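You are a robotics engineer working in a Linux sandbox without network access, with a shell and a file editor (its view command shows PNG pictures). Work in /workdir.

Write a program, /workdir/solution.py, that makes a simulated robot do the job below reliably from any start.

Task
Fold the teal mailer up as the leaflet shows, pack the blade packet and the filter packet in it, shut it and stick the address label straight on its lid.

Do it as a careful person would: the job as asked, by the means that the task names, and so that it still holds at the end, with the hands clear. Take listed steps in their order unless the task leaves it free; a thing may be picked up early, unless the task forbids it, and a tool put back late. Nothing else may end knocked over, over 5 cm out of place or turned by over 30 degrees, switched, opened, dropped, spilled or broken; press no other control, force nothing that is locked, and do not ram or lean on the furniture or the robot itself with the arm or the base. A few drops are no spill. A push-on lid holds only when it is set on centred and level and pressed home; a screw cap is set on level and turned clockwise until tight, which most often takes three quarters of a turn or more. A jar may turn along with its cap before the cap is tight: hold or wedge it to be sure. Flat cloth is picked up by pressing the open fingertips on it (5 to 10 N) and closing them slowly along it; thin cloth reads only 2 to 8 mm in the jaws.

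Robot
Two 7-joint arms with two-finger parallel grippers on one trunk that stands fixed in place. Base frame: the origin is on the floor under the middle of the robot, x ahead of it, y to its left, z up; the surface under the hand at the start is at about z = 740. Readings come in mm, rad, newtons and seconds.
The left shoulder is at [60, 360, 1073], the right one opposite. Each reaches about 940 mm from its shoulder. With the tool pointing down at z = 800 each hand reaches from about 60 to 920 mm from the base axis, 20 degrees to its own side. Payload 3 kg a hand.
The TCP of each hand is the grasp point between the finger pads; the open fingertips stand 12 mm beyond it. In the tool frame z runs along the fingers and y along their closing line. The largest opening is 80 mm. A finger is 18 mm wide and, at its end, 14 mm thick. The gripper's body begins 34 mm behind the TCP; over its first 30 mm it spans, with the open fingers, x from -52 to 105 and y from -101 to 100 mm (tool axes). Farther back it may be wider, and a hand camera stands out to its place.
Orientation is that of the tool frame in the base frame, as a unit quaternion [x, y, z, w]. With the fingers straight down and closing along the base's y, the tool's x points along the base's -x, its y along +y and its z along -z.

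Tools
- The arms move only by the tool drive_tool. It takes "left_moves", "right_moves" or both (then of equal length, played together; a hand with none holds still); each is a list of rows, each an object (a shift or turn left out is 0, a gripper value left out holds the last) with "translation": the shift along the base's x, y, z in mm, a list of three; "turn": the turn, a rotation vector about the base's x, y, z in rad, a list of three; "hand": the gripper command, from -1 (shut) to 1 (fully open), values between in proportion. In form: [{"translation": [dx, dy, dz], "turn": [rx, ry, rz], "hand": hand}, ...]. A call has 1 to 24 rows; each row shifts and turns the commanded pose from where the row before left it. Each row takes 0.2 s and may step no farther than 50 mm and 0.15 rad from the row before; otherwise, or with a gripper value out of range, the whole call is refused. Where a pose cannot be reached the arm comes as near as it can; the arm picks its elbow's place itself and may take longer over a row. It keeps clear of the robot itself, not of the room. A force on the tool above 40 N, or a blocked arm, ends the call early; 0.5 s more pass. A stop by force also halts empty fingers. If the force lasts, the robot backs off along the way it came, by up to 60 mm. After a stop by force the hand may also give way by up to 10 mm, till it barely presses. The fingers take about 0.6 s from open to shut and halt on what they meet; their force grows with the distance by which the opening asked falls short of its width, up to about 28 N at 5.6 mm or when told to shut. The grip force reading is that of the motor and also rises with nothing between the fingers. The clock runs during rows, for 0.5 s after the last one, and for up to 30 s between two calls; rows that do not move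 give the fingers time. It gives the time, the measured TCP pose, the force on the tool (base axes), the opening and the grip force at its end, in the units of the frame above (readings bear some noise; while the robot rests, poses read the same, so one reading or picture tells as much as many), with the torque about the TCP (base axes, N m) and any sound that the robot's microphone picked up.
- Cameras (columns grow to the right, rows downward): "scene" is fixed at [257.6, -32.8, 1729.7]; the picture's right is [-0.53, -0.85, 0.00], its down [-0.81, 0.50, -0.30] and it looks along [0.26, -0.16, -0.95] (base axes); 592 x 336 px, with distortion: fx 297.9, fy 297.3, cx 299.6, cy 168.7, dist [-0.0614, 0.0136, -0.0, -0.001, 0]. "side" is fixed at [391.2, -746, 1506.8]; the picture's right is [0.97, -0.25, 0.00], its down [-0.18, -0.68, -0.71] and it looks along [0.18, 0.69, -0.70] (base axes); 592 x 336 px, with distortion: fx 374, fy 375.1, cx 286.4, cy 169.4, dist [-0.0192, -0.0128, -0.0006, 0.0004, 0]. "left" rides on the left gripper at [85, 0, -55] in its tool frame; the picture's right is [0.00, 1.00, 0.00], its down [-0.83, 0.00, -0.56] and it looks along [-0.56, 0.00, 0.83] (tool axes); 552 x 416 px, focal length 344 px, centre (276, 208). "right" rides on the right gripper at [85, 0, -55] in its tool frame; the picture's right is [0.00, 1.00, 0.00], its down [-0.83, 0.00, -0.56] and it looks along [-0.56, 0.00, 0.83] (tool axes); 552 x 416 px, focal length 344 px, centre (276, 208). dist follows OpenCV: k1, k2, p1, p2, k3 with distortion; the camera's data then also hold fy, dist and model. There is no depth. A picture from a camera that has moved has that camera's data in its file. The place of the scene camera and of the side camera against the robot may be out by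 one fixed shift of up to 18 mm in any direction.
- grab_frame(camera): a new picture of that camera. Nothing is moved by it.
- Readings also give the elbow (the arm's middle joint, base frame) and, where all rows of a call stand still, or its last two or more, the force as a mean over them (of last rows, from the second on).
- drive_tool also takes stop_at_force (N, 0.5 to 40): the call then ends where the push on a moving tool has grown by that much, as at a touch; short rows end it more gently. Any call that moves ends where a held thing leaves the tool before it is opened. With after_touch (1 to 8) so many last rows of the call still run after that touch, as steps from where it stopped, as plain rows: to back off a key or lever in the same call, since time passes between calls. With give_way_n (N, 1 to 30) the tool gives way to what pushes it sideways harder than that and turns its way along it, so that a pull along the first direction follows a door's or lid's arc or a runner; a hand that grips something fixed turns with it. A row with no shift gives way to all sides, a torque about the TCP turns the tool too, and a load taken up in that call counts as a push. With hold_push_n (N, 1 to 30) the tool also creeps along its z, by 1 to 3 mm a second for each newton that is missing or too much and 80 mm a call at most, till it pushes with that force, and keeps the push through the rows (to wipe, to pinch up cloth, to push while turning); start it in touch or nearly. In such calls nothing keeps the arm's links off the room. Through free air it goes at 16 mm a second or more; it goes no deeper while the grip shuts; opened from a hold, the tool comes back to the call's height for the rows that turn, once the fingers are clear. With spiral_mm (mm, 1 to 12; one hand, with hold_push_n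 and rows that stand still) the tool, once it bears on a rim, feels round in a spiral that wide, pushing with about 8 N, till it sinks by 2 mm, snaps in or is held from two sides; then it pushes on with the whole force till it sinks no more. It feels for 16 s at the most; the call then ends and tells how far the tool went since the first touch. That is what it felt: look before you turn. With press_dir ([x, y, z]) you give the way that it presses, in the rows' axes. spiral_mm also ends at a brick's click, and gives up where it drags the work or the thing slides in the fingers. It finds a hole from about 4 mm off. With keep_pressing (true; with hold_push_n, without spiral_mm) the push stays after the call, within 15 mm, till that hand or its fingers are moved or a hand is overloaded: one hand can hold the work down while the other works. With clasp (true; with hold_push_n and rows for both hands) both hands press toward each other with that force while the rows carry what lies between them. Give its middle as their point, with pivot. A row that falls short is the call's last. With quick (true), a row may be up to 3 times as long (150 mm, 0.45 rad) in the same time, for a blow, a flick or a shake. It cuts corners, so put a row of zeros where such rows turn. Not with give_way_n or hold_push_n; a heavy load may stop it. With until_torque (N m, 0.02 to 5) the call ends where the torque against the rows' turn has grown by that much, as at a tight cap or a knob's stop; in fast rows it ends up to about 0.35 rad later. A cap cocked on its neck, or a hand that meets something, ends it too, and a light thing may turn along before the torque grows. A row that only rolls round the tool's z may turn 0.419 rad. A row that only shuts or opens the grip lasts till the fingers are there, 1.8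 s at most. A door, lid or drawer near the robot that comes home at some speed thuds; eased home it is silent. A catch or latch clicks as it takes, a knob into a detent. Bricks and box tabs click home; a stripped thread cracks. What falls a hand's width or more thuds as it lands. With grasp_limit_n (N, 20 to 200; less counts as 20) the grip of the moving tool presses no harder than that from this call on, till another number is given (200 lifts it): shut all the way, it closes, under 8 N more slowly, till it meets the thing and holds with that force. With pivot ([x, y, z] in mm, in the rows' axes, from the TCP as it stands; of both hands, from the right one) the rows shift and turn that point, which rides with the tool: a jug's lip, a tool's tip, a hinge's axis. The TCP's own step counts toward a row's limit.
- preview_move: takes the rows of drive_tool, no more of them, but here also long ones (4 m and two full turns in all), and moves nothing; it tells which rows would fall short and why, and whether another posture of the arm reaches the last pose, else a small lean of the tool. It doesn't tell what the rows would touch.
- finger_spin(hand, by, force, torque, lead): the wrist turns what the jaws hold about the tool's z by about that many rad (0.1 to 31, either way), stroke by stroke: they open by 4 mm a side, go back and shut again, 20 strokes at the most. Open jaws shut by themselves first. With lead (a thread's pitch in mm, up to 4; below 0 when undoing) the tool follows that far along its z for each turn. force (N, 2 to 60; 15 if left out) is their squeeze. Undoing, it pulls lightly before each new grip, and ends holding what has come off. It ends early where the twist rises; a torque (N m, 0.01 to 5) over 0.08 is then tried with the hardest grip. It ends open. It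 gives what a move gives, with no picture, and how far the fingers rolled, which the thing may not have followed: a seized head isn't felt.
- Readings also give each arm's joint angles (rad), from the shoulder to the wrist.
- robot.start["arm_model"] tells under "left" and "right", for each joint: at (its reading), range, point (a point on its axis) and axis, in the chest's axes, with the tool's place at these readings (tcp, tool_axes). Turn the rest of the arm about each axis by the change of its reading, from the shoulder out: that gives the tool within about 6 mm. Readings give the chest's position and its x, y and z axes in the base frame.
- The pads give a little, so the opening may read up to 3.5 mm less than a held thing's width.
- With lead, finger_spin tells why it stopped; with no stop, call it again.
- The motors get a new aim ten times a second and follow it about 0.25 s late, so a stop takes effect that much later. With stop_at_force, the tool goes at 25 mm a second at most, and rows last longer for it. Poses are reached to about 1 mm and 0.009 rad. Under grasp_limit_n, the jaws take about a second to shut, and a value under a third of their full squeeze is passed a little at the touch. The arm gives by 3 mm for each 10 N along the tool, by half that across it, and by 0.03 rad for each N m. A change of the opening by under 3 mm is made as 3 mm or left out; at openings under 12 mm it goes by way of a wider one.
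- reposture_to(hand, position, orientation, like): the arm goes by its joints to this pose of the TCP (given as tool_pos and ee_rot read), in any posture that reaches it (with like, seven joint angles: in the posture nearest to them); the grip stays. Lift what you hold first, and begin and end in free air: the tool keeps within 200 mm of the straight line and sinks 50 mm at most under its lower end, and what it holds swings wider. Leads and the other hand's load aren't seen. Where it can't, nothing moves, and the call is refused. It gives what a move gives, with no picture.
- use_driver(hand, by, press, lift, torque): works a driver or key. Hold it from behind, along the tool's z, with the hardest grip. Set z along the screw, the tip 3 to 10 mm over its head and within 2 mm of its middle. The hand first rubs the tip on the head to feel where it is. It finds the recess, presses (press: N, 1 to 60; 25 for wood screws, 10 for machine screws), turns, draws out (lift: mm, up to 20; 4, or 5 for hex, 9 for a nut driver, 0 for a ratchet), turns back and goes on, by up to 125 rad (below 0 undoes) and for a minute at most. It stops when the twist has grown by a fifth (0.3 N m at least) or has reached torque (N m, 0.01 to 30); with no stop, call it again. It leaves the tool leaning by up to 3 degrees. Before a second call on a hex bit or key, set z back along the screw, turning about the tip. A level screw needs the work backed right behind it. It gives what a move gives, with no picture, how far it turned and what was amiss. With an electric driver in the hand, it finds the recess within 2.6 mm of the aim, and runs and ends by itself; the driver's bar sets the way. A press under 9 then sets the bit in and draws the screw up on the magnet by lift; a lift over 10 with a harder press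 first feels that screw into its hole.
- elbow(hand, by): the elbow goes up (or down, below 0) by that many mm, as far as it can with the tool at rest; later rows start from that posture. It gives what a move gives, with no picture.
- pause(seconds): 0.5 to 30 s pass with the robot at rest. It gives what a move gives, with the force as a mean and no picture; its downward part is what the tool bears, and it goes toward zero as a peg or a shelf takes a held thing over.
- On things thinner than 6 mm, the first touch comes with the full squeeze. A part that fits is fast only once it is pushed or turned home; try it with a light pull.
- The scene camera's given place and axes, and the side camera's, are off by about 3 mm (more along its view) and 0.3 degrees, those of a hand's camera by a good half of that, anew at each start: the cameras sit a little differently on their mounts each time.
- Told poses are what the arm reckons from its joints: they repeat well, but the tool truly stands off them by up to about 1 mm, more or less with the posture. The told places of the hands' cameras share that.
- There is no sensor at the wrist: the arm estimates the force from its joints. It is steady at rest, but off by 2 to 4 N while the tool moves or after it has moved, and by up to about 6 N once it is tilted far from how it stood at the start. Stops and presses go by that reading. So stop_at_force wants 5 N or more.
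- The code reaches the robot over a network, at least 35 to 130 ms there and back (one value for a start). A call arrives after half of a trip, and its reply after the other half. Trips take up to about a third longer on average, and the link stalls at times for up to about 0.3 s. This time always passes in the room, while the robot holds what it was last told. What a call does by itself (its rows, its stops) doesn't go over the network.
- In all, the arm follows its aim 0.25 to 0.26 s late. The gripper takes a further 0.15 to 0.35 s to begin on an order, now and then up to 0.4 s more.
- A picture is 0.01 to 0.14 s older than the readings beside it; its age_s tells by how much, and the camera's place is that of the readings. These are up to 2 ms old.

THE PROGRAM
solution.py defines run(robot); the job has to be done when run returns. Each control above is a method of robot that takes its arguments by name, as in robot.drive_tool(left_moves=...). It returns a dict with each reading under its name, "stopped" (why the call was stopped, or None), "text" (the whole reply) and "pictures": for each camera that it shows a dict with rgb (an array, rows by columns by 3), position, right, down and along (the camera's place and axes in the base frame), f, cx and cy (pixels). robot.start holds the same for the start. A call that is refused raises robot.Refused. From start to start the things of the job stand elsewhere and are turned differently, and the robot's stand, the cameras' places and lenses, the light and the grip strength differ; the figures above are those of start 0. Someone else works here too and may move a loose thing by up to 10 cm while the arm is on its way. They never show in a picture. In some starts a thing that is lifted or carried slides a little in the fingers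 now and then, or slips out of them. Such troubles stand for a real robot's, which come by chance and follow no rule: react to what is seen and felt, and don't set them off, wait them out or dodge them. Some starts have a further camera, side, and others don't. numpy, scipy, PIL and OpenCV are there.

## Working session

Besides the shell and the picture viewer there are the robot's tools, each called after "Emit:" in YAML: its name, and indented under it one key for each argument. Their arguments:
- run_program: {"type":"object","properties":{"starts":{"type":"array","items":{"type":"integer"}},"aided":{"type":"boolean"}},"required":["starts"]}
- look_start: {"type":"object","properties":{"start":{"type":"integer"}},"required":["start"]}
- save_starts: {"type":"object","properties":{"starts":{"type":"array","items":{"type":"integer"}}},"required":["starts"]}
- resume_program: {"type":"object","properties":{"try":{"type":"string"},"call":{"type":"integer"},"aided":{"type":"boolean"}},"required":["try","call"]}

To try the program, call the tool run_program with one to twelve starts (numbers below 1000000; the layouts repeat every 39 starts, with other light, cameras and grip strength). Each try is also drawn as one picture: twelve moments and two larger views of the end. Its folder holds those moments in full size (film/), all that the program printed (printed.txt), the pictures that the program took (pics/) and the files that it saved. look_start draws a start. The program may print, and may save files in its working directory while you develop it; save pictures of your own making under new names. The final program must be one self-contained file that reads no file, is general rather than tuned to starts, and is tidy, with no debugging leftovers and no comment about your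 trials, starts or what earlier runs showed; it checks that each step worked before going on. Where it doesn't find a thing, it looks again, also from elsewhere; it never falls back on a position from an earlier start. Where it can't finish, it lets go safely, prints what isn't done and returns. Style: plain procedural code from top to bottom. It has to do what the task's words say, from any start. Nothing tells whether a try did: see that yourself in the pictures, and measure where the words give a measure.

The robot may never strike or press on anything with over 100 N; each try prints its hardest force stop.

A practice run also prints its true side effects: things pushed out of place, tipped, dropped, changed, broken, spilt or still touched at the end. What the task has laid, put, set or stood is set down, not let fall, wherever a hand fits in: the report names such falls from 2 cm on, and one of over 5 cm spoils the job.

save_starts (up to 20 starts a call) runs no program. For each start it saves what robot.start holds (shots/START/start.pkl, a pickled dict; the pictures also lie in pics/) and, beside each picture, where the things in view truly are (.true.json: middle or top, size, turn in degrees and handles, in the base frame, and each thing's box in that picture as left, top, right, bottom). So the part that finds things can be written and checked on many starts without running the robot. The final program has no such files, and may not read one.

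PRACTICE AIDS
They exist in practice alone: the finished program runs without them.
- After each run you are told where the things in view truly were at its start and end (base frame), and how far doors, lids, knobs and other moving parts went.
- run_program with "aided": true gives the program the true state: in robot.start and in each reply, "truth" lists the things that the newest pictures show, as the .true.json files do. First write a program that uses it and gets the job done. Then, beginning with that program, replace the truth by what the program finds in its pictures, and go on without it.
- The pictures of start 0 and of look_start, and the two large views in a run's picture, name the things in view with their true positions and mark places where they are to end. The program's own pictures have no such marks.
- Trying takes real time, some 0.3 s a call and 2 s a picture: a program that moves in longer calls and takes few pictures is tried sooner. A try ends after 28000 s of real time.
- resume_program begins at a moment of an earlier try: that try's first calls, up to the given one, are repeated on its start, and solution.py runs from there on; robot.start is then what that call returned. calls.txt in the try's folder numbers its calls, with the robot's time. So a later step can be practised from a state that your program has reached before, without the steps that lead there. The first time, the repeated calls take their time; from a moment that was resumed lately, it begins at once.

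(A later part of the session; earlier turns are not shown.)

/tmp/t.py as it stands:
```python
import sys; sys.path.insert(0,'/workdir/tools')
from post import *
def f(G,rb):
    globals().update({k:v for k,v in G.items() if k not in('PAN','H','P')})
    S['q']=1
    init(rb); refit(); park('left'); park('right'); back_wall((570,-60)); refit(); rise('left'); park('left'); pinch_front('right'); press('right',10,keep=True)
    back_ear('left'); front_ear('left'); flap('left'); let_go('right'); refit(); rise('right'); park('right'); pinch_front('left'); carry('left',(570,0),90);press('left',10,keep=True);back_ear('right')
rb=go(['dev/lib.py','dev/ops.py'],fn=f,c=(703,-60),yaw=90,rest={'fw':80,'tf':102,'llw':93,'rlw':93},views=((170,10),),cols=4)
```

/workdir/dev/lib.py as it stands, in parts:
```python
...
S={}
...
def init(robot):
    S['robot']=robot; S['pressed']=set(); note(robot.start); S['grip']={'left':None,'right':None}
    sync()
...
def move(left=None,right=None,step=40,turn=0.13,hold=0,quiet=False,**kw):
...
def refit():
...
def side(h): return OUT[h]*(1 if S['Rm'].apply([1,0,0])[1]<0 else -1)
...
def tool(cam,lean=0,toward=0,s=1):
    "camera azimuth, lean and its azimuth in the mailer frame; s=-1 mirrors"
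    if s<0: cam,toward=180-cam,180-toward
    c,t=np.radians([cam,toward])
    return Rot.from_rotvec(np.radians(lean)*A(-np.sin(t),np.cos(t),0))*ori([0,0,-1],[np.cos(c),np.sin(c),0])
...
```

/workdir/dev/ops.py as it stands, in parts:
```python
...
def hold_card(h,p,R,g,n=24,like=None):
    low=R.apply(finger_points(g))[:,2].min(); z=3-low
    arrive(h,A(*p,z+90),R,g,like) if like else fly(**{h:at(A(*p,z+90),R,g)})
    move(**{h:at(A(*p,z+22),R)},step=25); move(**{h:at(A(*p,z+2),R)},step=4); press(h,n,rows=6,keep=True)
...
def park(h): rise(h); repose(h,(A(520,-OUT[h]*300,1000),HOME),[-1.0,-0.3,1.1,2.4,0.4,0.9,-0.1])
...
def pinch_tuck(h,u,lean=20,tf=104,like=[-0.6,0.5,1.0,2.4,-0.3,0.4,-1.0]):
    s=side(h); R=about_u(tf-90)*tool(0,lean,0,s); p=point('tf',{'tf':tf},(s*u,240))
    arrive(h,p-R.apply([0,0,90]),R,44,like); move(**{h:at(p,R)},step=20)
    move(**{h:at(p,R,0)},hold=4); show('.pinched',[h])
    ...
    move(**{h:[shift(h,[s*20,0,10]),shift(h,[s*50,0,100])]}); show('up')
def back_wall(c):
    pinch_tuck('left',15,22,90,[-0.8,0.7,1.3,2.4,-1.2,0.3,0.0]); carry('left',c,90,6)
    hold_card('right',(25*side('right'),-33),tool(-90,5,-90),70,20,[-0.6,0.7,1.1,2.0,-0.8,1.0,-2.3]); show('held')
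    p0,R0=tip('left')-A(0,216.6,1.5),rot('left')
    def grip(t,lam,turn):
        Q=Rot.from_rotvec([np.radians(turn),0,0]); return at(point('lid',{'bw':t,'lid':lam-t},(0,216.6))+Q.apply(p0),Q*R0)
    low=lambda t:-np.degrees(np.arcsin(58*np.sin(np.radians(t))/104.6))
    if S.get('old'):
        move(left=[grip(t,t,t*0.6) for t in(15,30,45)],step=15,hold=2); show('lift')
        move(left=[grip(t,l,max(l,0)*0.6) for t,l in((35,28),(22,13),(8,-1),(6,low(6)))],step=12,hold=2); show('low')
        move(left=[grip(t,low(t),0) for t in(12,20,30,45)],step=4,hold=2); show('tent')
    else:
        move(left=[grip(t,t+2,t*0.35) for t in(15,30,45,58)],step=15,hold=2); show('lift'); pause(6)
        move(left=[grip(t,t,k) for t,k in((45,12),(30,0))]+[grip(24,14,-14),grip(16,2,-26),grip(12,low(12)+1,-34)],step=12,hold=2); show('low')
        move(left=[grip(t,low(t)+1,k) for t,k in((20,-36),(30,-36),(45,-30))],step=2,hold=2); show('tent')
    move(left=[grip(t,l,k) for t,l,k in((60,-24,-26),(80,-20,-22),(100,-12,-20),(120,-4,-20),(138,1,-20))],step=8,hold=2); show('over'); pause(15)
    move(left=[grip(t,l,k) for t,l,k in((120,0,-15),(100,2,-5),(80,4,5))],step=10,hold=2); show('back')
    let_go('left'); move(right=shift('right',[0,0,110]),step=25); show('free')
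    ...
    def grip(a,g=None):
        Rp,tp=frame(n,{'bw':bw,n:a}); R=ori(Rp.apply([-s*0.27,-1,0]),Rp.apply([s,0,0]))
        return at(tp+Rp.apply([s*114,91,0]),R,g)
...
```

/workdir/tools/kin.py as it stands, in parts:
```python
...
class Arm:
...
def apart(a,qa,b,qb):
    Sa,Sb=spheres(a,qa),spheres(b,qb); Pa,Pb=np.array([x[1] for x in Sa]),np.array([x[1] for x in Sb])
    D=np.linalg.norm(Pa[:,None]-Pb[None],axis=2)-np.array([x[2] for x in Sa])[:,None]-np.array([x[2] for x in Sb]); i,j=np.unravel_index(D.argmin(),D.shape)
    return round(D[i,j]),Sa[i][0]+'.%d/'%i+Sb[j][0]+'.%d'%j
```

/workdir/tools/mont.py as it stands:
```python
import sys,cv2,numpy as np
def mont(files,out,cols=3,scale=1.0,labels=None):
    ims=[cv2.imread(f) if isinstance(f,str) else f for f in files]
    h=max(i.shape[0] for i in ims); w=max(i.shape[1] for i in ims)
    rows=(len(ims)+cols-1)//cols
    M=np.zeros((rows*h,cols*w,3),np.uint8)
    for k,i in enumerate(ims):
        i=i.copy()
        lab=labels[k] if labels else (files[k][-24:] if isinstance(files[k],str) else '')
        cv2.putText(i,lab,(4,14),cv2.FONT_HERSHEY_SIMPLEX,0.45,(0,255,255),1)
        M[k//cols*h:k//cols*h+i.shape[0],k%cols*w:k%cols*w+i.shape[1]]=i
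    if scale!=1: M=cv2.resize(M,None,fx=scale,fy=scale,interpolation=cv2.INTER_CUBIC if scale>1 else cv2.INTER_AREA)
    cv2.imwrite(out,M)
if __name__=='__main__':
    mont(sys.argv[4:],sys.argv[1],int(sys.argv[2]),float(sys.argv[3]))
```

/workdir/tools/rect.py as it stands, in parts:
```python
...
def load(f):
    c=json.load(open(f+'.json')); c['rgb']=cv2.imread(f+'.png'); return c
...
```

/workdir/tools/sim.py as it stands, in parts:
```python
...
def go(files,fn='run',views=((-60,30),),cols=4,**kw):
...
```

View /workdir/runs/029_start31/film.png

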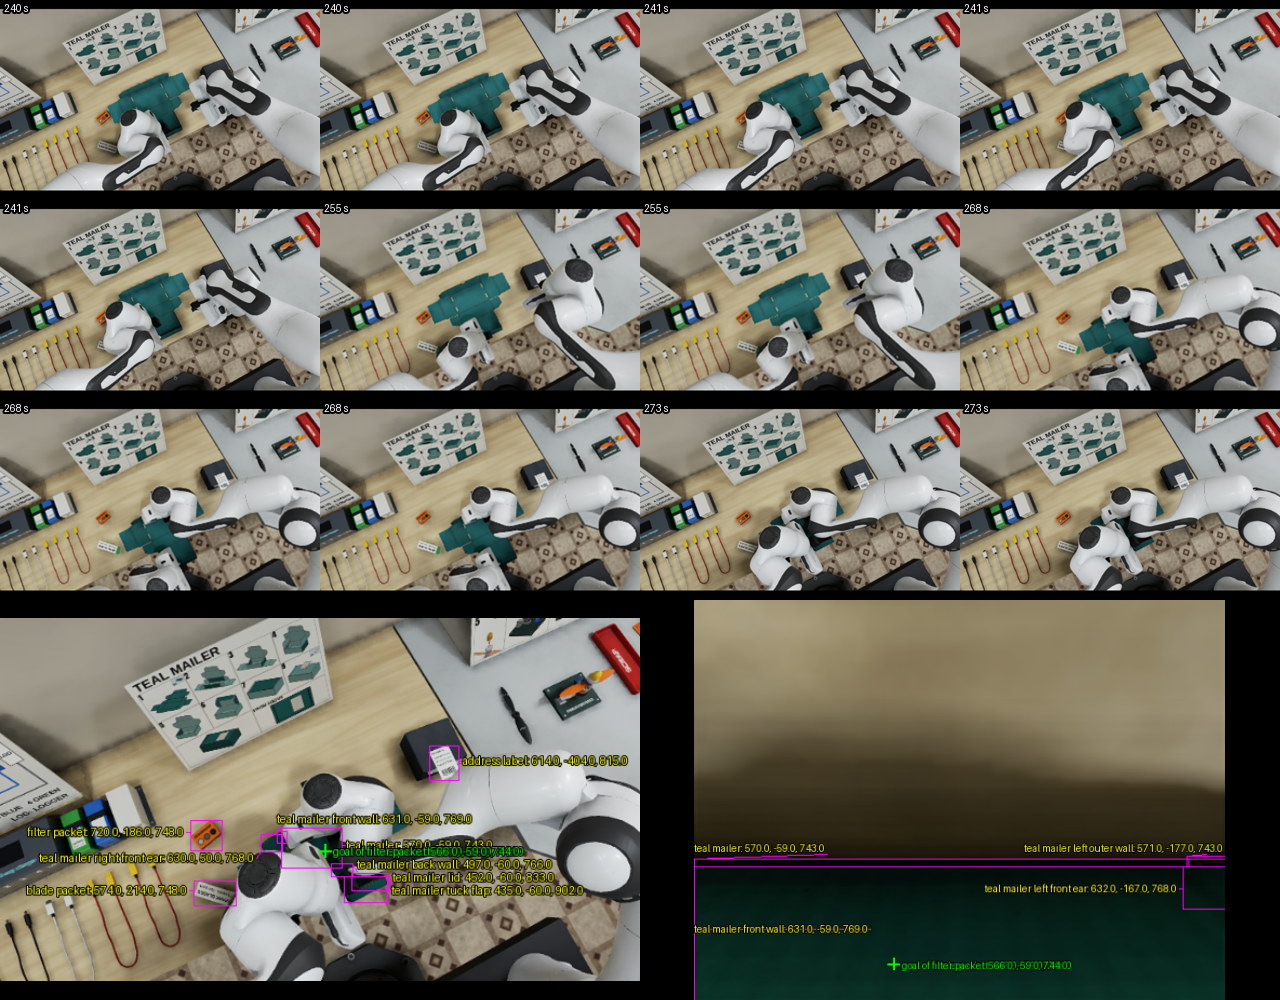

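```bash
cd /workdir; cat tools/sim.py; cat > /tmp/a.py <<'E'
import sys,json,pickle; sys.path.insert(0,'/workdir/tools')
from kin import *
st=pickle.load(open('/workdir/shots/31/start.pkl','rb'))
L,R=Arm(st['arm_model']['left']),Arm(st['arm_model']['right'])
for l in open(sys.argv[1]+'/log.jsonl'):
    d=json.loads(l); print(d['tag'],apart(L,np.array(d['left_joint angles']),R,np.array(d['right_joint angles'])),np.round(d['left_joint angles'],1),np.round(d['right_joint angles'],1))
print(L.lim)
E
python3 /tmp/a.py runs/029_start31; python3 /tmp/t.py | /tmp/flt | head -30
```

```text
"offline replica with floating hands. usage: sim.py PROG.py [start] [key=val...]"
import sys,json,glob,pickle,numpy as np,os,mujoco,time
sys.path.insert(0,'/workdir/tools')
from geom import *; from kin import *
from mont import mont
H=('left','right')
LONG={'fw':'front wall','bw':'back wall','lid':'lid','tf':'tuck flap'}
for s,n in(('r','right'),('l','left')):
    for k,v in dict(fe='front ear',be='back ear',ow='outer wall',wt='wall top',iw='inner wall',lw='lid wing').items(): LONG[s+k]=n+' '+v
MY={k:{'fw':.23,'bw':.23,'lid':.21,'tf':.2}.get(k) or {'fe':.07,'be':.07,'ow':.15,'wt':.14,'iw':.14,'lw':.13}[k[1:]] for k in LONG}
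def fl(a): return ' '.join('%.6g'%x for x in np.ravel(a))
def wq(R): return np.roll(R.as_quat(),1)
class Sim:
    class Refused(Exception): pass
    def __init__(s,start=31,edge=465,mu=0.75,c=None,yaw=None,rest={},ik=True,lock=(),err=(0,0,0),things=()):
        s.start=pickle.load(open(f'/workdir/shots/{start}/start.pkl','rb')); th={}
        for f in glob.glob(f'/workdir/shots/{start}/pics/*.true.json'):
            for t in json.load(open(f))['things']: th[t['name']]=t
        c=c or th['teal mailer']['centre'][:2]; yaw=th['teal mailer']['yaw'] if yaw is None else yaw
        s.err=np.array(err,float); assets=''; s.verts={}
        def mesh(n,V,x=''):
            nonlocal assets; lo,hi=V.min(0),V.max(0)
            if len(V)==8 and np.all((V==lo)|(V==hi)):
                s.verts[n]=V; return f'<geom name="{n}" type="box" pos="{fl((lo+hi)/2000)}" size="{fl((hi-lo)/2000)}" {x}/>'
            assets+=f'<mesh name="{n}" vertex="{fl(V/1000)}"/>'; s.verts[n]=V
            return f'<geom name="{n}" type="mesh" mesh="{n}" {x}/>'
        def panel(n):
            par,pv,ax,poly=PAN[n]
            j=f'<joint name="{n}" pos="{fl(np.r_[pv,0]/1000)}" axis="{fl([*ax,0])}" armature="2e-5" damping="0.002" range="-170 180"/>' if par else '<freejoint name="base"/>'
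            at='' if par else f'pos="{c[0]/1000} {c[1]/1000} 0.7416" euler="0 0 {yaw}"'
            return f'<body name="{n}" {at}>{j}{mesh(n,slab(poly),"density=%r friction=%r"%("260","0.5"))}'+''.join(panel(k) for k in PAN if PAN[k][0]==n)+'</body>'
        bodies=panel('base'); eq=act=''
        for h in H:
            P=hand_parts(0); g=lambda n:mesh(h[0].upper()+n,P[n],f'mass="0" friction="{mu}" priority="2"')
            b=''.join(f'<joint name="{h}{i}" type="slide" axis="{fl(np.eye(3)[i])}" stiffness="5500" damping="250"/>' for i in range(3))
            b+=f'<joint name="{h}b" type="ball" stiffness="33" damping="1.5"/><inertial pos="0 0 0" mass="2" diaginertia=".02 .02 .02"/>'
            b+=''.join(g(n) for n in P if n[0]!='f')
            for sg,n in((1,'f+'),(-1,'f-')):
                b+=f'<body name="{h}{n}" gravcomp="1"><joint name="{h}{n}" type="slide" axis="0 {sg} 0" damping="100" armature="0.5" range="0 0.041" solreflimit="0.005 1" solimplimit="0.99 0.999 0.001"/><inertial pos="0 0 0" mass=".05" diaginertia="1e-5 1e-5 1e-5"/>{g(n+"tip")}{g(n+"mid")}</body>'
            bodies+=f'<body name="{h}" gravcomp="1">{b}</body>'
            eq+=f'<joint joint1="{h}f+" joint2="{h}f-" solref="0.005 1" solimp="0.99 0.999 0.001"/>'
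            act+=f'<position joint="{h}f+" kp="20000" forcerange="-56 56"/>'
        s.things={}
        for n in things:
            if n not in th: continue
            t=th[n]; V=box(*[(-x/2,x/2) for x in t['size']]); s.things[n]=t['size']
            bodies+=f'<body name="{n}" pos="{t["centre"][0]/1000} {t["centre"][1]/1000} {(740.1+t["size"][2]/2)/1000}" euler="0 0 {t["yaw"]}"><freejoint/>{mesh(n,V,"density=%r friction=%r"%("500","0.5"))}</body>'
        ex=''.join(f'<exclude body1="{h}f+" body2="{h}f-"/>' for h in H)+''.join(f'<exclude body1="{x}ow" body2="{x}iw"/>' for x in 'lr')
        xml=f'''<mujoco><option timestep="0.0025" integrator="implicitfast" cone="elliptic" impratio="10"><flag multiccd="enable"/></option>
<default><geom solref="0.005 1" solimp="0.98 0.995 0.0003"/></default><asset>{assets}</asset>
<worldbody><geom name="table" type="box" pos="{edge/1000+.35} 0 0.725" size=".35 1 .015" friction="0.7" priority="1"/>{bodies}</worldbody>
<contact>{ex}</contact><equality>{eq}</equality><actuator>{act}</actuator></mujoco>'''
        s.m=m=mujoco.MjModel.from_xml_string(xml); s.d=d=mujoco.MjData(m); s.edge=edge
        s.K=list(LONG); s.j=np.array([m.joint(k).id for k in s.K]); s.qa=m.jnt_qposadr[s.j]; s.my=np.array([MY[k] for k in s.K])
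        s.rest=np.radians([rest.get(k,0) for k in s.K]); s.mx=np.where(s.rest!=0,np.abs(s.rest)/0.644+0.175,0); d.qpos[s.qa]=s.rest; s.relax=np.where(s.rest!=0,0.85,1.0); s.locked=set()
        for x in lock:
            for k in('ow','wt','iw'): i=s.K.index(x+k); d.qpos[s.qa[i]]=np.pi/2
        s.ha={h:m.joint(h+'0').qposadr[0] for h in H}; s.ik=ik
        s.arm={h:Arm(s.start['arm_model'][h]) for h in H}; s.q={h:np.array(s.start[h+'_joint angles']) for h in H}
        s.cmd={h:[np.array(s.start[h+'_tool_pos']),Rot.from_quat(s.start[h+'_ee_rot']),80.] for h in H}; s.g={h:80. for h in H}; s.keep={}
        for h in H: s.place(h)
        s.n=-1; s.log={}; s.W={}; s.shots=[]; s.gn=[m.geom(i).name for i in range(m.ngeom)]; s.tick(30); s.start.update(s.reply())
    def place(s,h):
        a=s.ha[h]; p,R,g=s.cmd[h]; s.d.qpos[a:a+9]=np.r_[(p+s.err)/1000,wq(R),g/2000,g/2000]; s.aim(h,p,R)
    def aim(s,h,p,R): a=s.ha[h]; s.m.qpos_spring[a:a+7]=np.r_[(p+s.err)/1000,wq(R)]
    def force(s,h): a=s.ha[h]; return 5500*(s.d.qpos[a:a+3]-s.m.qpos_spring[a:a+3])
    def tick(s,n=1):
        m,d=s.m,s.d
        for _ in range(n):
            q=d.qpos[s.qa]; s.mx=np.maximum(s.mx,np.abs(q)); e0=0.19+0.42*np.maximum(s.mx-0.19,0)
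            s.relax=np.where(np.abs(q-s.rest)>0.95*e0*s.relax,s.relax+(0.85-s.relax)*0.01/7*s.fast,s.relax); e=e0*s.relax
            s.rest=np.clip(s.rest,q-e,q+e); k=s.my/e0; r=s.rest.copy()
            for x in 'lr':
                I=[s.K.index(x+n) for n in('ow','wt','iw')]
                if x not in s.locked and abs(q[I[0]]-np.pi/2)<0.08 and abs(q[I].sum()-1.5*np.pi)<0.06: s.locked.add(x); print('   click',x)
                if x in s.locked: k[I]=8; r[I]=np.pi/2
            m.jnt_stiffness[s.j]=k; m.qpos_spring[s.qa]=r
            for i,h in enumerate(H):
                if h in s.keep:
                    N,u=s.keep[h]; dv=u*np.clip(1.5*(N+s.force(h)@u),-16,16)*0.01; s.cmd[h][0]=s.cmd[h][0]+dv; a=s.ha[h]; m.qpos_spring[a:a+3]+=dv/1000
                t=s.cmd[h][2]; t=t if t>0.01 else -6; s.g[h]+=np.clip(t-s.g[h],-1.35,1.35); d.ctrl[i]=s.g[h]/2000
            mujoco.mj_step(m,d,4); s.nt=getattr(s,'nt',0)+1
            if s.nt%5==0:
                f=np.zeros(6); tot={}
                for i,(a,b) in enumerate(d.contact.geom):
                    a,b=sorted((s.gn[a],s.gn[b]))
                    if a[0] in 'LR' or s.verbose and 'table' not in(a,b): mujoco.mj_contactForce(m,d,i,f); tot[a,b]=tot.get((a,b),0)+f[0]
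                for h in H: tot['F',h[0]]=np.linalg.norm(s.force(h))
                for k,v in tot.items(): s.log[k]=max(s.log.get(k,0),v)
    verbose=False; fast=1
    def gap(s,h): a=s.ha[h]; return 1000*(s.d.qpos[a+7]+s.d.qpos[a+8])
    def truth(s):
        d=s.d; out=[]
        for n,k in [('teal mailer','base')]+[(n,n) for n in s.things]:
            b=d.body(k); R=b.xmat.reshape(3,3)
            out.append({'name':n,'centre':(b.xpos*1000).round(1).tolist(),'yaw':round(float(np.degrees(np.arctan2(R[1,0],R[0,0]))),1),'tilt':round(float(np.degrees(np.arccos(min(1,R[2,2]))))),'size':s.things.get(n)})
        for k,a,j in zip(s.K,s.qa,s.j): out.append({'name':'teal mailer '+LONG[k],'now':round(float(np.degrees(d.qpos[a])),1),'pivot':(d.xanchor[j]*1000).tolist(),'centre':(d.body(k).xipos*1000).tolist()})
        return out
    def reply(s,stopped=None):
        s.n+=1; r={'stopped':stopped,'text':'time:','time':s.d.time,'truth':s.truth(),'pictures':{}}
        for h in H:
            a=s.ha[h]; q=s.d.qpos
            r.update({h+'_tool_pos':(q[a:a+3]*1000-s.err).tolist(),h+'_ee_rot':np.roll(q[a+3:a+7],-1).tolist(),h+'_finger_gap':max(0,s.gap(h)),h+'_ft_force':s.force(h).tolist(),h+'_finger_force':0,h+'_joint angles':s.q[h].tolist()})
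        return r
    def report(s):
        c=' '.join('%s/%s:%.0f'%(a.replace('tip',''),b,v) for (a,b),v in sorted(s.log.items()) if v>0.05)
        w=' '.join('!%s=%s'%kv for kv in s.W.items()); s.log={}; s.W={}
        return c+' '+w
    def snap(s,tag=''):
        G=[{},{},{},{}]; b=s.d.body('base'); yaw=np.arctan2(b.xmat[3],b.xmat[0]); Q=Rot.from_euler('z',-yaw); c=np.r_[b.xpos[:2]*1000,740]
        for n,V in s.verts.items():
            b=s.d.body(s.m.geom(n).bodyid[0]); G[0 if n in PAN else 1 if n[0]=='L' else 2 if n[0]=='R' else 3][n]=Q.apply(V@b.xmat.reshape(3,3).T+b.xpos*1000-c)
        s.shots.append((tag,list(zip(G,(TEAL,CL,CR,(200,200,200))))))
    def film(s,views=((-60,30),),cols=4,size=(400,320),sc=0.85):
        ims=[render(g,az,el,ctr=np.array([0,20,70]),s=sc,size=size,title=t) for t,g in s.shots for az,el in views]
        if ims: mont(ims,'/workdir/out/sim.png',cols,1,['']*len(ims))
    def check(s,hs):
        if not s.ik: return
        def w(k,v,t=''):
            if v<s.W.get(k,(1e9,))[0]: s.W[k]=(round(float(v),2),t)
        for h in hs:
            s.q[h],e=s.arm[h].ik(s.cmd[h][0],s.cmd[h][1].as_matrix(),s.q[h],it=14); mg=s.arm[h].margin(s.q[h])
            if e>3: w(h+'_unreach',-e)
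            if mg.min()<0.08: w(h+'_lim',mg.min(),'j%d'%(mg.argmin()+1))
        C={h:s.arm[h].caps(s.q[h]) for h in H}
        dd,t=apart(s.arm['left'],s.q['left'],s.arm['right'],s.q['right'])
        if dd<60: w('arms',dd,t)
        for h in hs:
            z=min((min(c[0][2],c[1][2])-c[2],n) for n,c in C[h].items())
            if z[0]<770: w(h+'_low',z[0]-740,z[1])
    def pause(s,seconds): s.fast=max(1,seconds/0.6); s.tick(int(seconds*100/s.fast)); s.fast=1; return s.reply()
    def grab_frame(s,camera): return s.reply()
    def reposture_to(s,hand,position,orientation,like=None):
        s.keep.pop(hand,None); a=s.arm[hand]; q0=s.q[hand].copy(); p=np.array(position); Rt=Rot.from_quat(orientation).as_matrix()
        like=q0 if like is None else np.array(like,float); q=like.copy()
        for i in range(150):
            t,R,P,A=a.fk(q); e=np.r_[(p-t)/300,Rot.from_matrix(Rt@R.T).as_rotvec()]; J=np.r_[np.cross(A,t-P).T/300,A.T]; Ji=J.T@np.linalg.inv(J@J.T+1e-4*np.eye(6))
            dq=Ji@e+(np.eye(7)-Ji@J)@(like-q)*(0.3 if i<130 else 0); q=np.clip(q+dq*min(1,0.3/np.abs(dq).max()),a.lim[:,0]+.02,a.lim[:,1]-.02)
        if np.abs(e).max()>0.01: print('   reposture failed',hand,q.round(1))
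        n=int(np.abs(q-q0).max()/0.1)+2; low=1e9
        for k in np.linspace(0,1,n)[1:]:
            s.q[hand]=q0+k*(q-q0); t,R,_,_=a.fk(s.q[hand]); p0,R0=s.cmd[hand][:2]; v=(Rot.from_matrix(R)*R0.inv()).as_rotvec(); low=min(low,t[2])
            for j in range(1,11): s.aim(hand,p0+(t-p0)*j/10,Rot.from_rotvec(v*j/10)*R0); s.tick()
            s.cmd[hand][:2]=t,Rot.from_matrix(R); s.check([hand])
        s.cmd[hand][:2]=p,Rot.from_quat(orientation); s.aim(hand,*s.cmd[hand][:2]); s.tick(50); return s.reply()
    def drive_tool(s,left_moves=None,right_moves=None,hold_push_n=None,press_dir=None,keep_pressing=False,stop_at_force=None,**kw):
        mv={h:m for h,m in(('left',left_moves),('right',right_moves)) if m}; N=len(next(iter(mv.values()))); assert N<=24; stop=None
        for h in mv:
            s.keep.pop(h,None)
            if hold_push_n: s.keep[h]=(hold_push_n,np.array(press_dir,float) if press_dir is not None else s.cmd[h][1].apply([0,0,1]))
        F0={h:s.force(h) for h in mv}
        if hold_push_n:
            for i in range(500):
                if all(-s.force(h)@s.keep[h][1]>0.8*hold_push_n for h in mv): break
                s.tick()
        for i in range(N):
            D={h:(np.array(m[i].get('translation',[0,0,0.])),np.array(m[i].get('turn',[0,0,0.]))) for h,m in mv.items()}; n=20
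            for h,(dp,v) in D.items():
                assert np.linalg.norm(dp)<=50.001 and np.linalg.norm(v)<=0.1501,(dp,v)
                if 'hand' in mv[h][i]: s.cmd[h][2]=(mv[h][i]['hand']+1)*40
                if stop_at_force: n=max(n,int(np.linalg.norm(dp)/25*100))
            dR={h:Rot.from_rotvec(v/n) for h,(dp,v) in D.items()}
            for k in range(n):
                for h,(dp,v) in D.items(): S=s.cmd[h]; S[0]=S[0]+dp/n; S[1]=dR[h]*S[1]; s.aim(h,S[0],S[1])
                s.tick()
                if k%4==3:
                    for h in H:
                        a=s.m.joint(h+'0').dofadr[0]; F=s.d.qfrc_constraint[a:a+3]
                        if np.linalg.norm(F)>40: stop='40 N on '+h; s.keep.pop(h,None)
                        elif stop_at_force and h in mv and np.linalg.norm(F-F0[h])>stop_at_force: stop='touch '+h
                    if stop: break
            s.check(mv)
            if stop: break
        if stop:
            for h in mv: a=s.ha[h]; s.cmd[h][0]=s.d.qpos[a:a+3]*1000-s.err; s.aim(h,*s.cmd[h][:2])
        s.tick(50)
        if not keep_pressing:
            for h in mv: s.keep.pop(h,None)
        return s.reply(stop)
def go(files,fn='run',views=((-60,30),),cols=4,**kw):
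    rb=Sim(**kw); G={}
    for f in files: exec(compile(open('/workdir/'+f).read(),f,'exec'),G)
    sh=G['show']
    def show(tag='',*a,**k):
        sh(tag,*a,**k); r=rb.report()
        if r.strip(): print('       ',r)
        if not tag.startswith('.'): rb.snap(tag)
    G['show']=show; os.chdir('/workdir/out'); t=time.time()
    try: G[fn](rb) if isinstance(fn,str) else fn(G,rb)
    finally: print('calls',rb.n,'time',round(rb.d.time),'cpu',round(time.time()-t)); rb.film(views,cols)
    return rb
.pinched (241, 'l6.9/l5.1') [-0.3  1.   0.9  2.1 -1.1  0.4 -0.3] [-0.9 -0.3  1.   2.4  0.3  0.9 -0.1]
carried (248, 'l6.9/l5.1') [-0.1  0.8  0.7  2.3 -1.5  0.1  0.4] [-0.9 -0.3  1.   2.4  0.3  0.9 -0.1]
held (112, 'l7.12/l5.1') [-0.1  0.8  0.7  2.3 -1.5  0.1  0.4] [-0.3  1.   0.8  1.8 -0.9  0.8 -2.2]
abort (47, 'l7.12/l5.1') [-0.6  1.   1.3  2.2 -0.6  0.8 -0.4] [-0.3  1.   0.8  1.8 -0.9  0.8 -2.2]
[[-2.86234  2.86234]
 [-1.72788  1.72788]
 [-2.86234  2.86234]
 [ 0.10472  3.03687]
 [-2.86234  2.86234]
 [-0.57596  3.12414]
 [-3.64774  2.07694]]
9.7 .pinched  q[-0.3  1.   0.9  2.1 -1.2  0.4 -0.2] [-1.  -0.3  1.1  2.4  0.4  0.9 -0.2] | box[0, 0, 2] y90.0 t0 | fw=80 llw=93 rlw=93 tf=90
13.1 carried  q[-0.2  0.8  0.8  2.3 -1.6  0.2  0.4] [-1.  -0.3  1.1  2.4  0.4  0.9 -0.2] | box[0, 0, 2] y90.0 t0 | fw=80 llw=93 rlw=93 tf=90
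21.6 held   q[-0.2  0.8  0.8  2.3 -1.6  0.2  0.4] [-0.3  1.   0.8  1.8 -0.9  0.9 -2.2] | box[0, 0, 2] y90.0 t0 | fw=80 llw=93 rlw=93 tf=90
25.1 lift   q[-0.6  1.   1.4  2.2 -0.7  0.8 -0.4] [-0.3  1.   0.8  1.8 -0.9  0.9 -2.2] | box[0, 0, 2] y90.0 t0 | bw=55 fw=80 llw=93 lid=5 rlw=93 tf=50
        !arms=(48.0, 'l7.12/l5.1')
30.0 low   q[-0.1  0.7  0.9  2.5 -2.4  0.7  1.2] [-0.3  1.   0.8  1.8 -0.9  0.9 -2.2] | box[0, 0, 2] y90.0 t0 | bw=6 fw=80 llw=93 lid=-9 rlw=93 tf=59
        !arms=(48.0, 'l7.12/l5.1')
33.9 tent   q[-0.2  0.8  0.9  2.4 -2.4  0.7  1.1] [-0.3  1.   0.8  1.8 -0.9  0.9 -2.2] | box[0, -1, 2] y89.9 t0 | bw=42 fw=80 llw=93 lid=-64 rlw=93 tf=82
37.6 over   q[-0.2  0.8  0.9  2.2 -2.   0.3  0.6] [-0.3  1.   0.8  1.8 -0.9  0.9 -2.2] | box[0, -1, 2] y89.9 t0 | bw=132 fw=80 lbe=-4 llw=93 lid=-134 rbe=-4 rlw=93 tf=73
40.3 back   q[-0.5  0.9  1.1  2.3 -1.1  0.4 -0.1] [-0.3  1.   0.8  1.8 -0.9  0.9 -2.2] | box[0, -1, 2] y89.9 t0 | bw=79 fw=80 llw=93 lid=-74 rlw=93 tf=91
        !arms=(59.0, 'l7.12/l5.1')
44.0 free   q[-0.7  0.8  1.4  2.4 -0.9  0.6 -0.3] [-0.4  0.8  1.   1.9 -0.8  1.  -2.2] | box[0, -1, 2] y89.9 t0 | bw=74 fw=80 llw=93 lid=-84 rlw=93 tf=102
        !arms=(59.0, 'l7.12/l5.1')
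52.9 .pinched  q[-1.  -0.3  1.1  2.4  0.4  0.9 -0.2] [-0.4  0.9  0.8  2.  -0.3  0.5 -1.2] | box[0, 0, 2] y89.9 t0 | bw=74 fw=87 llw=93 lid=-84 rlw=93 tf=102
60.1 .ear0  q[ 0.   0.6  0.5  2.3 -0.4  0.1 -0.8] [-0.4  0.9  0.8  2.  -0.3  0.5 -1.2] | box[0, 0, 2] y89.8 t0 | bw=84 fw=87 llw=93 lid=-84 rlw=93 tf=102
66.9 ear  q[-0.1  0.9  0.9  1.8 -0.9  1.1 -2.7] [-0.4  0.9  0.8  2.  -0.3  0.5 -1.2] | box[1, 1, 2] y89.8 t0 | bw=84 fw=86 llw=93 lid=-84 rbe=135 rlw=93 tf=102
        !arms=(39.0, 'l6.9/l5.1')
72.4 .ear up  q[-0.3  0.7  0.9  2.  -0.6  0.9 -2. ] [-0.4  0.9  0.8  2.  -0.3  0.5 -1.2] | box[0, 1, 2] y90.1 t0 | bw=74 fw=87 llw=93 lid=-84 rbe=79 rlw=93 tf=102
        !arms=(46.0, 'l6.10/l5.1')
74.8 .ear0  q[-0.3  1.   0.8  1.8 -0.8  0.7 -2.3] [-0.4  0.9  0.8  2.  -0.3  0.5 -1.2] | box[0, 1, 2] y90.1 t0 | bw=74 fw=87 llw=93 lid=-84 rbe=79 rlw=93 tf=102
77.9 ear  q[-0.2  0.9  0.8  1.9 -0.8  0.6 -2.1] [-0.4  0.9  0.8  2.  -0.3  0.5 -1.2] | box[0, 1, 2] y90.4 t0 | bw=74 fw=87 llw=93 lid=-84 rbe=79 rfe=136 rlw=93 tf=102
80.8 .ear up  q[-0.4  0.8  0.9  2.  -0.7  0.7 -2.3] [-0.4  0.9  0.8  2.  -0.3  0.5 -1.2] | box[0, 0, 2] y89.9 t0 | bw=74 fw=87 llw=93 lid=-84 rbe=79 rfe=77 rlw=93 tf=102
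85.1 tilt   q[-0.9  1.2  1.   2.2 -0.7  0.3 -2.8] [-0.7  1.   1.   2.  -0.2  0.5 -1.4] | box[-8, -2, 33] y89.7 t13 | bw=73 fw=78 llw=93 lwt=3 lid=-84 rbe=79 rfe=77 riw=3 rlw=93 row=3 rwt=3 tf=102
        Lf+mid/riw:10 
88.9 .down   q[-0.9  1.2  1.   2.2 -0.7  0.3 -2.8] [-0.4  0.9  0.8  2.  -0.3  0.4 -1.2] | box[-1, 0, 2] y90.4 t0 | bw=74 fw=87 llw=93 lid=-84 rbe=79 rfe=78 riw=6 rlw=93 row=27 rwt=6 tf=102
        Lf+mid/riw:6 
91.8 raised   q[-0.3  0.7  0.9  2.  -0.7  0.8 -2.1] [-0.4  0.9  0.8  2.  -0.3  0.4 -1.2] | box[-1, 0, 2] y90.4 t0 | bw=73 fw=87 llw=93 lid=-84 rbe=89 rfe=89 riw=4 rlw=93 row=87 rwt=5 tf=102
94.1 over   q[-0.2  0.8  0.8  1.9 -0.8  0.8 -2.1] [-0.4  0.9  0.8  2.  -0.3  0.4 -1.2] | box[-1, 0, 2] y90.3 t0 | bw=75 fw=87 llw=93 lid=-84 rbe=95 rfe=90 riw=20 rlw=93 row=90 rwt=63 tf=102
96.4 down   q[-0.1  0.9  0.7  1.9 -0.8  0.7 -2.1] [-0.4  0.9  0.8  2.  -0.3  0.4 -1.2] | box[-1, 0, 2] y90.1 t0 | bw=75 fw=87 llw=93 lid=-84 rbe=89 rfe=90 riw=100 rlw=93 row=89 rwt=59 tf=102
97.9 .a  q[-0.1  0.9  0.7  1.9 -0.9  0.7 -2. ] [-0.4  0.9  0.8  2.  -0.3  0.4 -1.2] | box[0, 0, 2] y90.1 t0 | bw=76 fw=87 llw=93 lid=-84 rbe=89 rfe=90 riw=104 rlw=93 row=89 rwt=58 tf=102
```

```bash
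cd /workdir; python3 - <<'E'
import re
s=open('dev/ops.py').read()
a=s.index("    if S.get('old'):"); b=s.index("    else:\n        move(left=[grip(t,t+2")
s=s[:a]+s[b+len("    else:\n"):]
s=s.replace("        move(left=[grip(t,t+2","    move(left=[grip(t,t+2").replace("        move(left=[grip(t,t,k)","    move(left=[grip(t,t,k)").replace("        move(left=[grip(t,low(t)+1,k)","    move(left=[grip(t,low(t)+1,k)")
s=s.replace("def back_wall(c):\n    pinch_tuck('left',15,22,90,","def back_wall(c,pu=22,pl=27,hu=25,hl=5,hg=70,ht=-90):\n    pinch_tuck('left',pu,pl,90,")
s=s.replace("hold_card('right',(25*side('right'),-33),tool(-90,5,-90),70,20,","hold_card('right',(hu*side('right'),-33),tool(-90,hl,ht),hg,20,")
open('dev/ops.py','w').write(s)
E
sed -i 's/if dd<60: w/if dd<80: w/' tools/sim.py
cat > /tmp/t.py <<'E'
import sys; sys.path.insert(0,'/workdir/tools')
from post import *
def f(G,rb):
    globals().update({k:v for k,v in G.items() if k not in('PAN','H','P')})
    S['q']=1
    init(rb); refit(); park('left'); park('right'); back_wall((570,-60),*eval(sys.argv[1]))
rb=go(['dev/lib.py','dev/ops.py'],fn=f,c=(703,-60),yaw=90,rest={'fw':80,'tf':102,'llw':93,'rlw':93},views=((170,10),),cols=4)
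E
(python3 /tmp/t.py "(22,27,30,8,70,-90)" | /tmp/flt > /tmp/o1) & python3 /tmp/t.py "(15,24,10,16,0,-160)" | /tmp/flt > /tmp/o2; wait; cat /tmp/o1 /tmp/o2
```

```text
9.7 .pinched  q[-0.4  1.1  0.9  2.1 -1.3  0.3 -0.2] [-1.  -0.3  1.1  2.4  0.4  0.9 -0.2] | box[0, 0, 2] y90.0 t0 | fw=80 llw=93 rlw=93 tf=90
13.1 carried  q[-0.3  0.9  0.8  2.3 -1.8  0.2  0.5] [-1.  -0.3  1.1  2.4  0.4  0.9 -0.2] | box[0, 0, 2] y90.0 t0 | fw=80 llw=93 rlw=93 tf=90
21.7 held   q[-0.3  0.9  0.8  2.3 -1.8  0.2  0.5] [-0.3  1.   0.8  1.8 -0.9  0.9 -2.2] | box[0, 0, 2] y90.0 t0 | fw=80 llw=93 rlw=93 tf=90
25.2 lift   q[-0.7  1.1  1.4  2.2 -0.7  0.8 -0.4] [-0.3  1.   0.8  1.8 -0.9  0.9 -2.2] | box[0, 0, 2] y90.0 t0 | bw=55 fw=80 llw=93 lid=5 rlw=93 tf=50
        !arms=(62.0, 'l7.12/l5.1')
30.1 low   q[-0.3  0.9  1.   2.5 -2.6  0.8  1.1] [-0.3  1.   0.8  1.8 -0.9  0.9 -2.2] | box[0, 0, 2] y90.0 t0 | bw=6 fw=80 llw=93 lid=-9 rlw=93 tf=59
        !arms=(64.0, 'l7.12/l5.1')
34.0 tent   q[-0.4  1.   1.   2.4 -2.5  0.7  1. ] [-0.3  1.   0.8  1.8 -0.9  0.9 -2.2] | box[0, -1, 2] y89.9 t0 | bw=42 fw=80 llw=93 lid=-64 rlw=93 tf=82
37.7 over   q[-0.4  0.9  1.   2.3 -2.1  0.4  0.6] [-0.3  1.   0.8  1.8 -0.9  0.9 -2.2] | box[0, -2, 9] y89.8 t8 | bw=122 fw=80 llw=93 lid=-140 rlw=93 tf=81
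40.4 back   q[-0.5  1.   1.1  2.4 -1.2  0.4 -0.1] [-0.3  1.   0.8  1.8 -0.9  0.9 -2.2] | box[0, -1, 2] y89.8 t0 | bw=79 fw=80 llw=93 lid=-75 rlw=93 tf=91
44.1 free   q[-0.8  0.9  1.4  2.5 -1.   0.5 -0.2] [-0.4  0.8  1.   1.8 -0.7  1.  -2.2] | box[0, -1, 2] y89.8 t0 | bw=68 fw=80 llw=93 lid=-88 rlw=93 tf=102
calls 23 time 44 cpu 8
9.7 .pinched  q[-0.4  1.1  0.9  2.1 -1.2  0.4 -0.2] [-1.  -0.3  1.1  2.4  0.4  0.9 -0.2] | box[0, 0, 2] y90.0 t0 | fw=80 llw=93 rlw=93 tf=90
13.1 carried  q[-0.2  0.9  0.8  2.3 -1.6  0.2  0.4] [-1.  -0.3  1.1  2.4  0.4  0.9 -0.2] | box[0, 0, 2] y90.0 t0 | fw=80 llw=93 rlw=93 tf=90
21.7 held   q[-0.2  0.9  0.8  2.3 -1.6  0.2  0.4] [-0.4  1.1  0.9  1.9 -0.8  0.7 -2.3] | box[0, 0, 2] y90.0 t0 | fw=79 llw=93 rlw=93 tf=90
        Rbody/lfe:0 
25.2 lift   q[-0.6  1.1  1.4  2.2 -0.7  0.8 -0.4] [-0.4  1.1  0.9  1.9 -0.8  0.7 -2.3] | box[0, 0, 2] y90.0 t0 | bw=55 fw=80 llw=93 lid=5 rlw=93 tf=50
        Rbody/lfe:0 !arms=(78.0, 'l7.12/l5.1')
30.1 low   q[-0.1  0.8  0.9  2.5 -2.5  0.8  1.2] [-0.4  1.1  0.9  1.9 -0.8  0.7 -2.3] | box[0, 0, 2] y90.0 t0 | bw=6 fw=79 llw=93 lid=-9 rlw=93 tf=59
        !arms=(79.0, 'l7.12/l5.1')
34.0 tent   q[-0.2  0.9  1.   2.4 -2.4  0.7  1. ] [-0.4  1.1  0.9  1.9 -0.8  0.7 -2.3] | box[0, -1, 2] y89.9 t0 | bw=42 fw=80 llw=93 lid=-64 rlw=93 tf=82
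37.7 over   q[-0.3  0.8  0.9  2.2 -2.   0.4  0.6] [-0.4  1.1  0.9  1.9 -0.8  0.7 -2.3] | box[0, -2, 2] y89.8 t0 | bw=132 fw=80 lbe=-4 llw=93 lid=-133 rbe=-4 rlw=93 tf=73
        Rbody/lfe:0 
40.4 back   q[-0.5  0.9  1.1  2.3 -1.1  0.4 -0.1] [-0.4  1.1  0.9  1.9 -0.8  0.7 -2.3] | box[0, -2, 2] y89.9 t0 | bw=78 fw=80 llw=93 lid=-74 rlw=93 tf=91
44.3 free   q[-0.8  0.9  1.4  2.4 -0.9  0.5 -0.3] [-0.6  0.9  1.1  2.  -0.7  0.8 -2.3] | box[0, -2, 2] y89.9 t0 | bw=74 fw=80 llw=93 lid=-84 rlw=93 tf=102
calls 23 time 44 cpu 9
```

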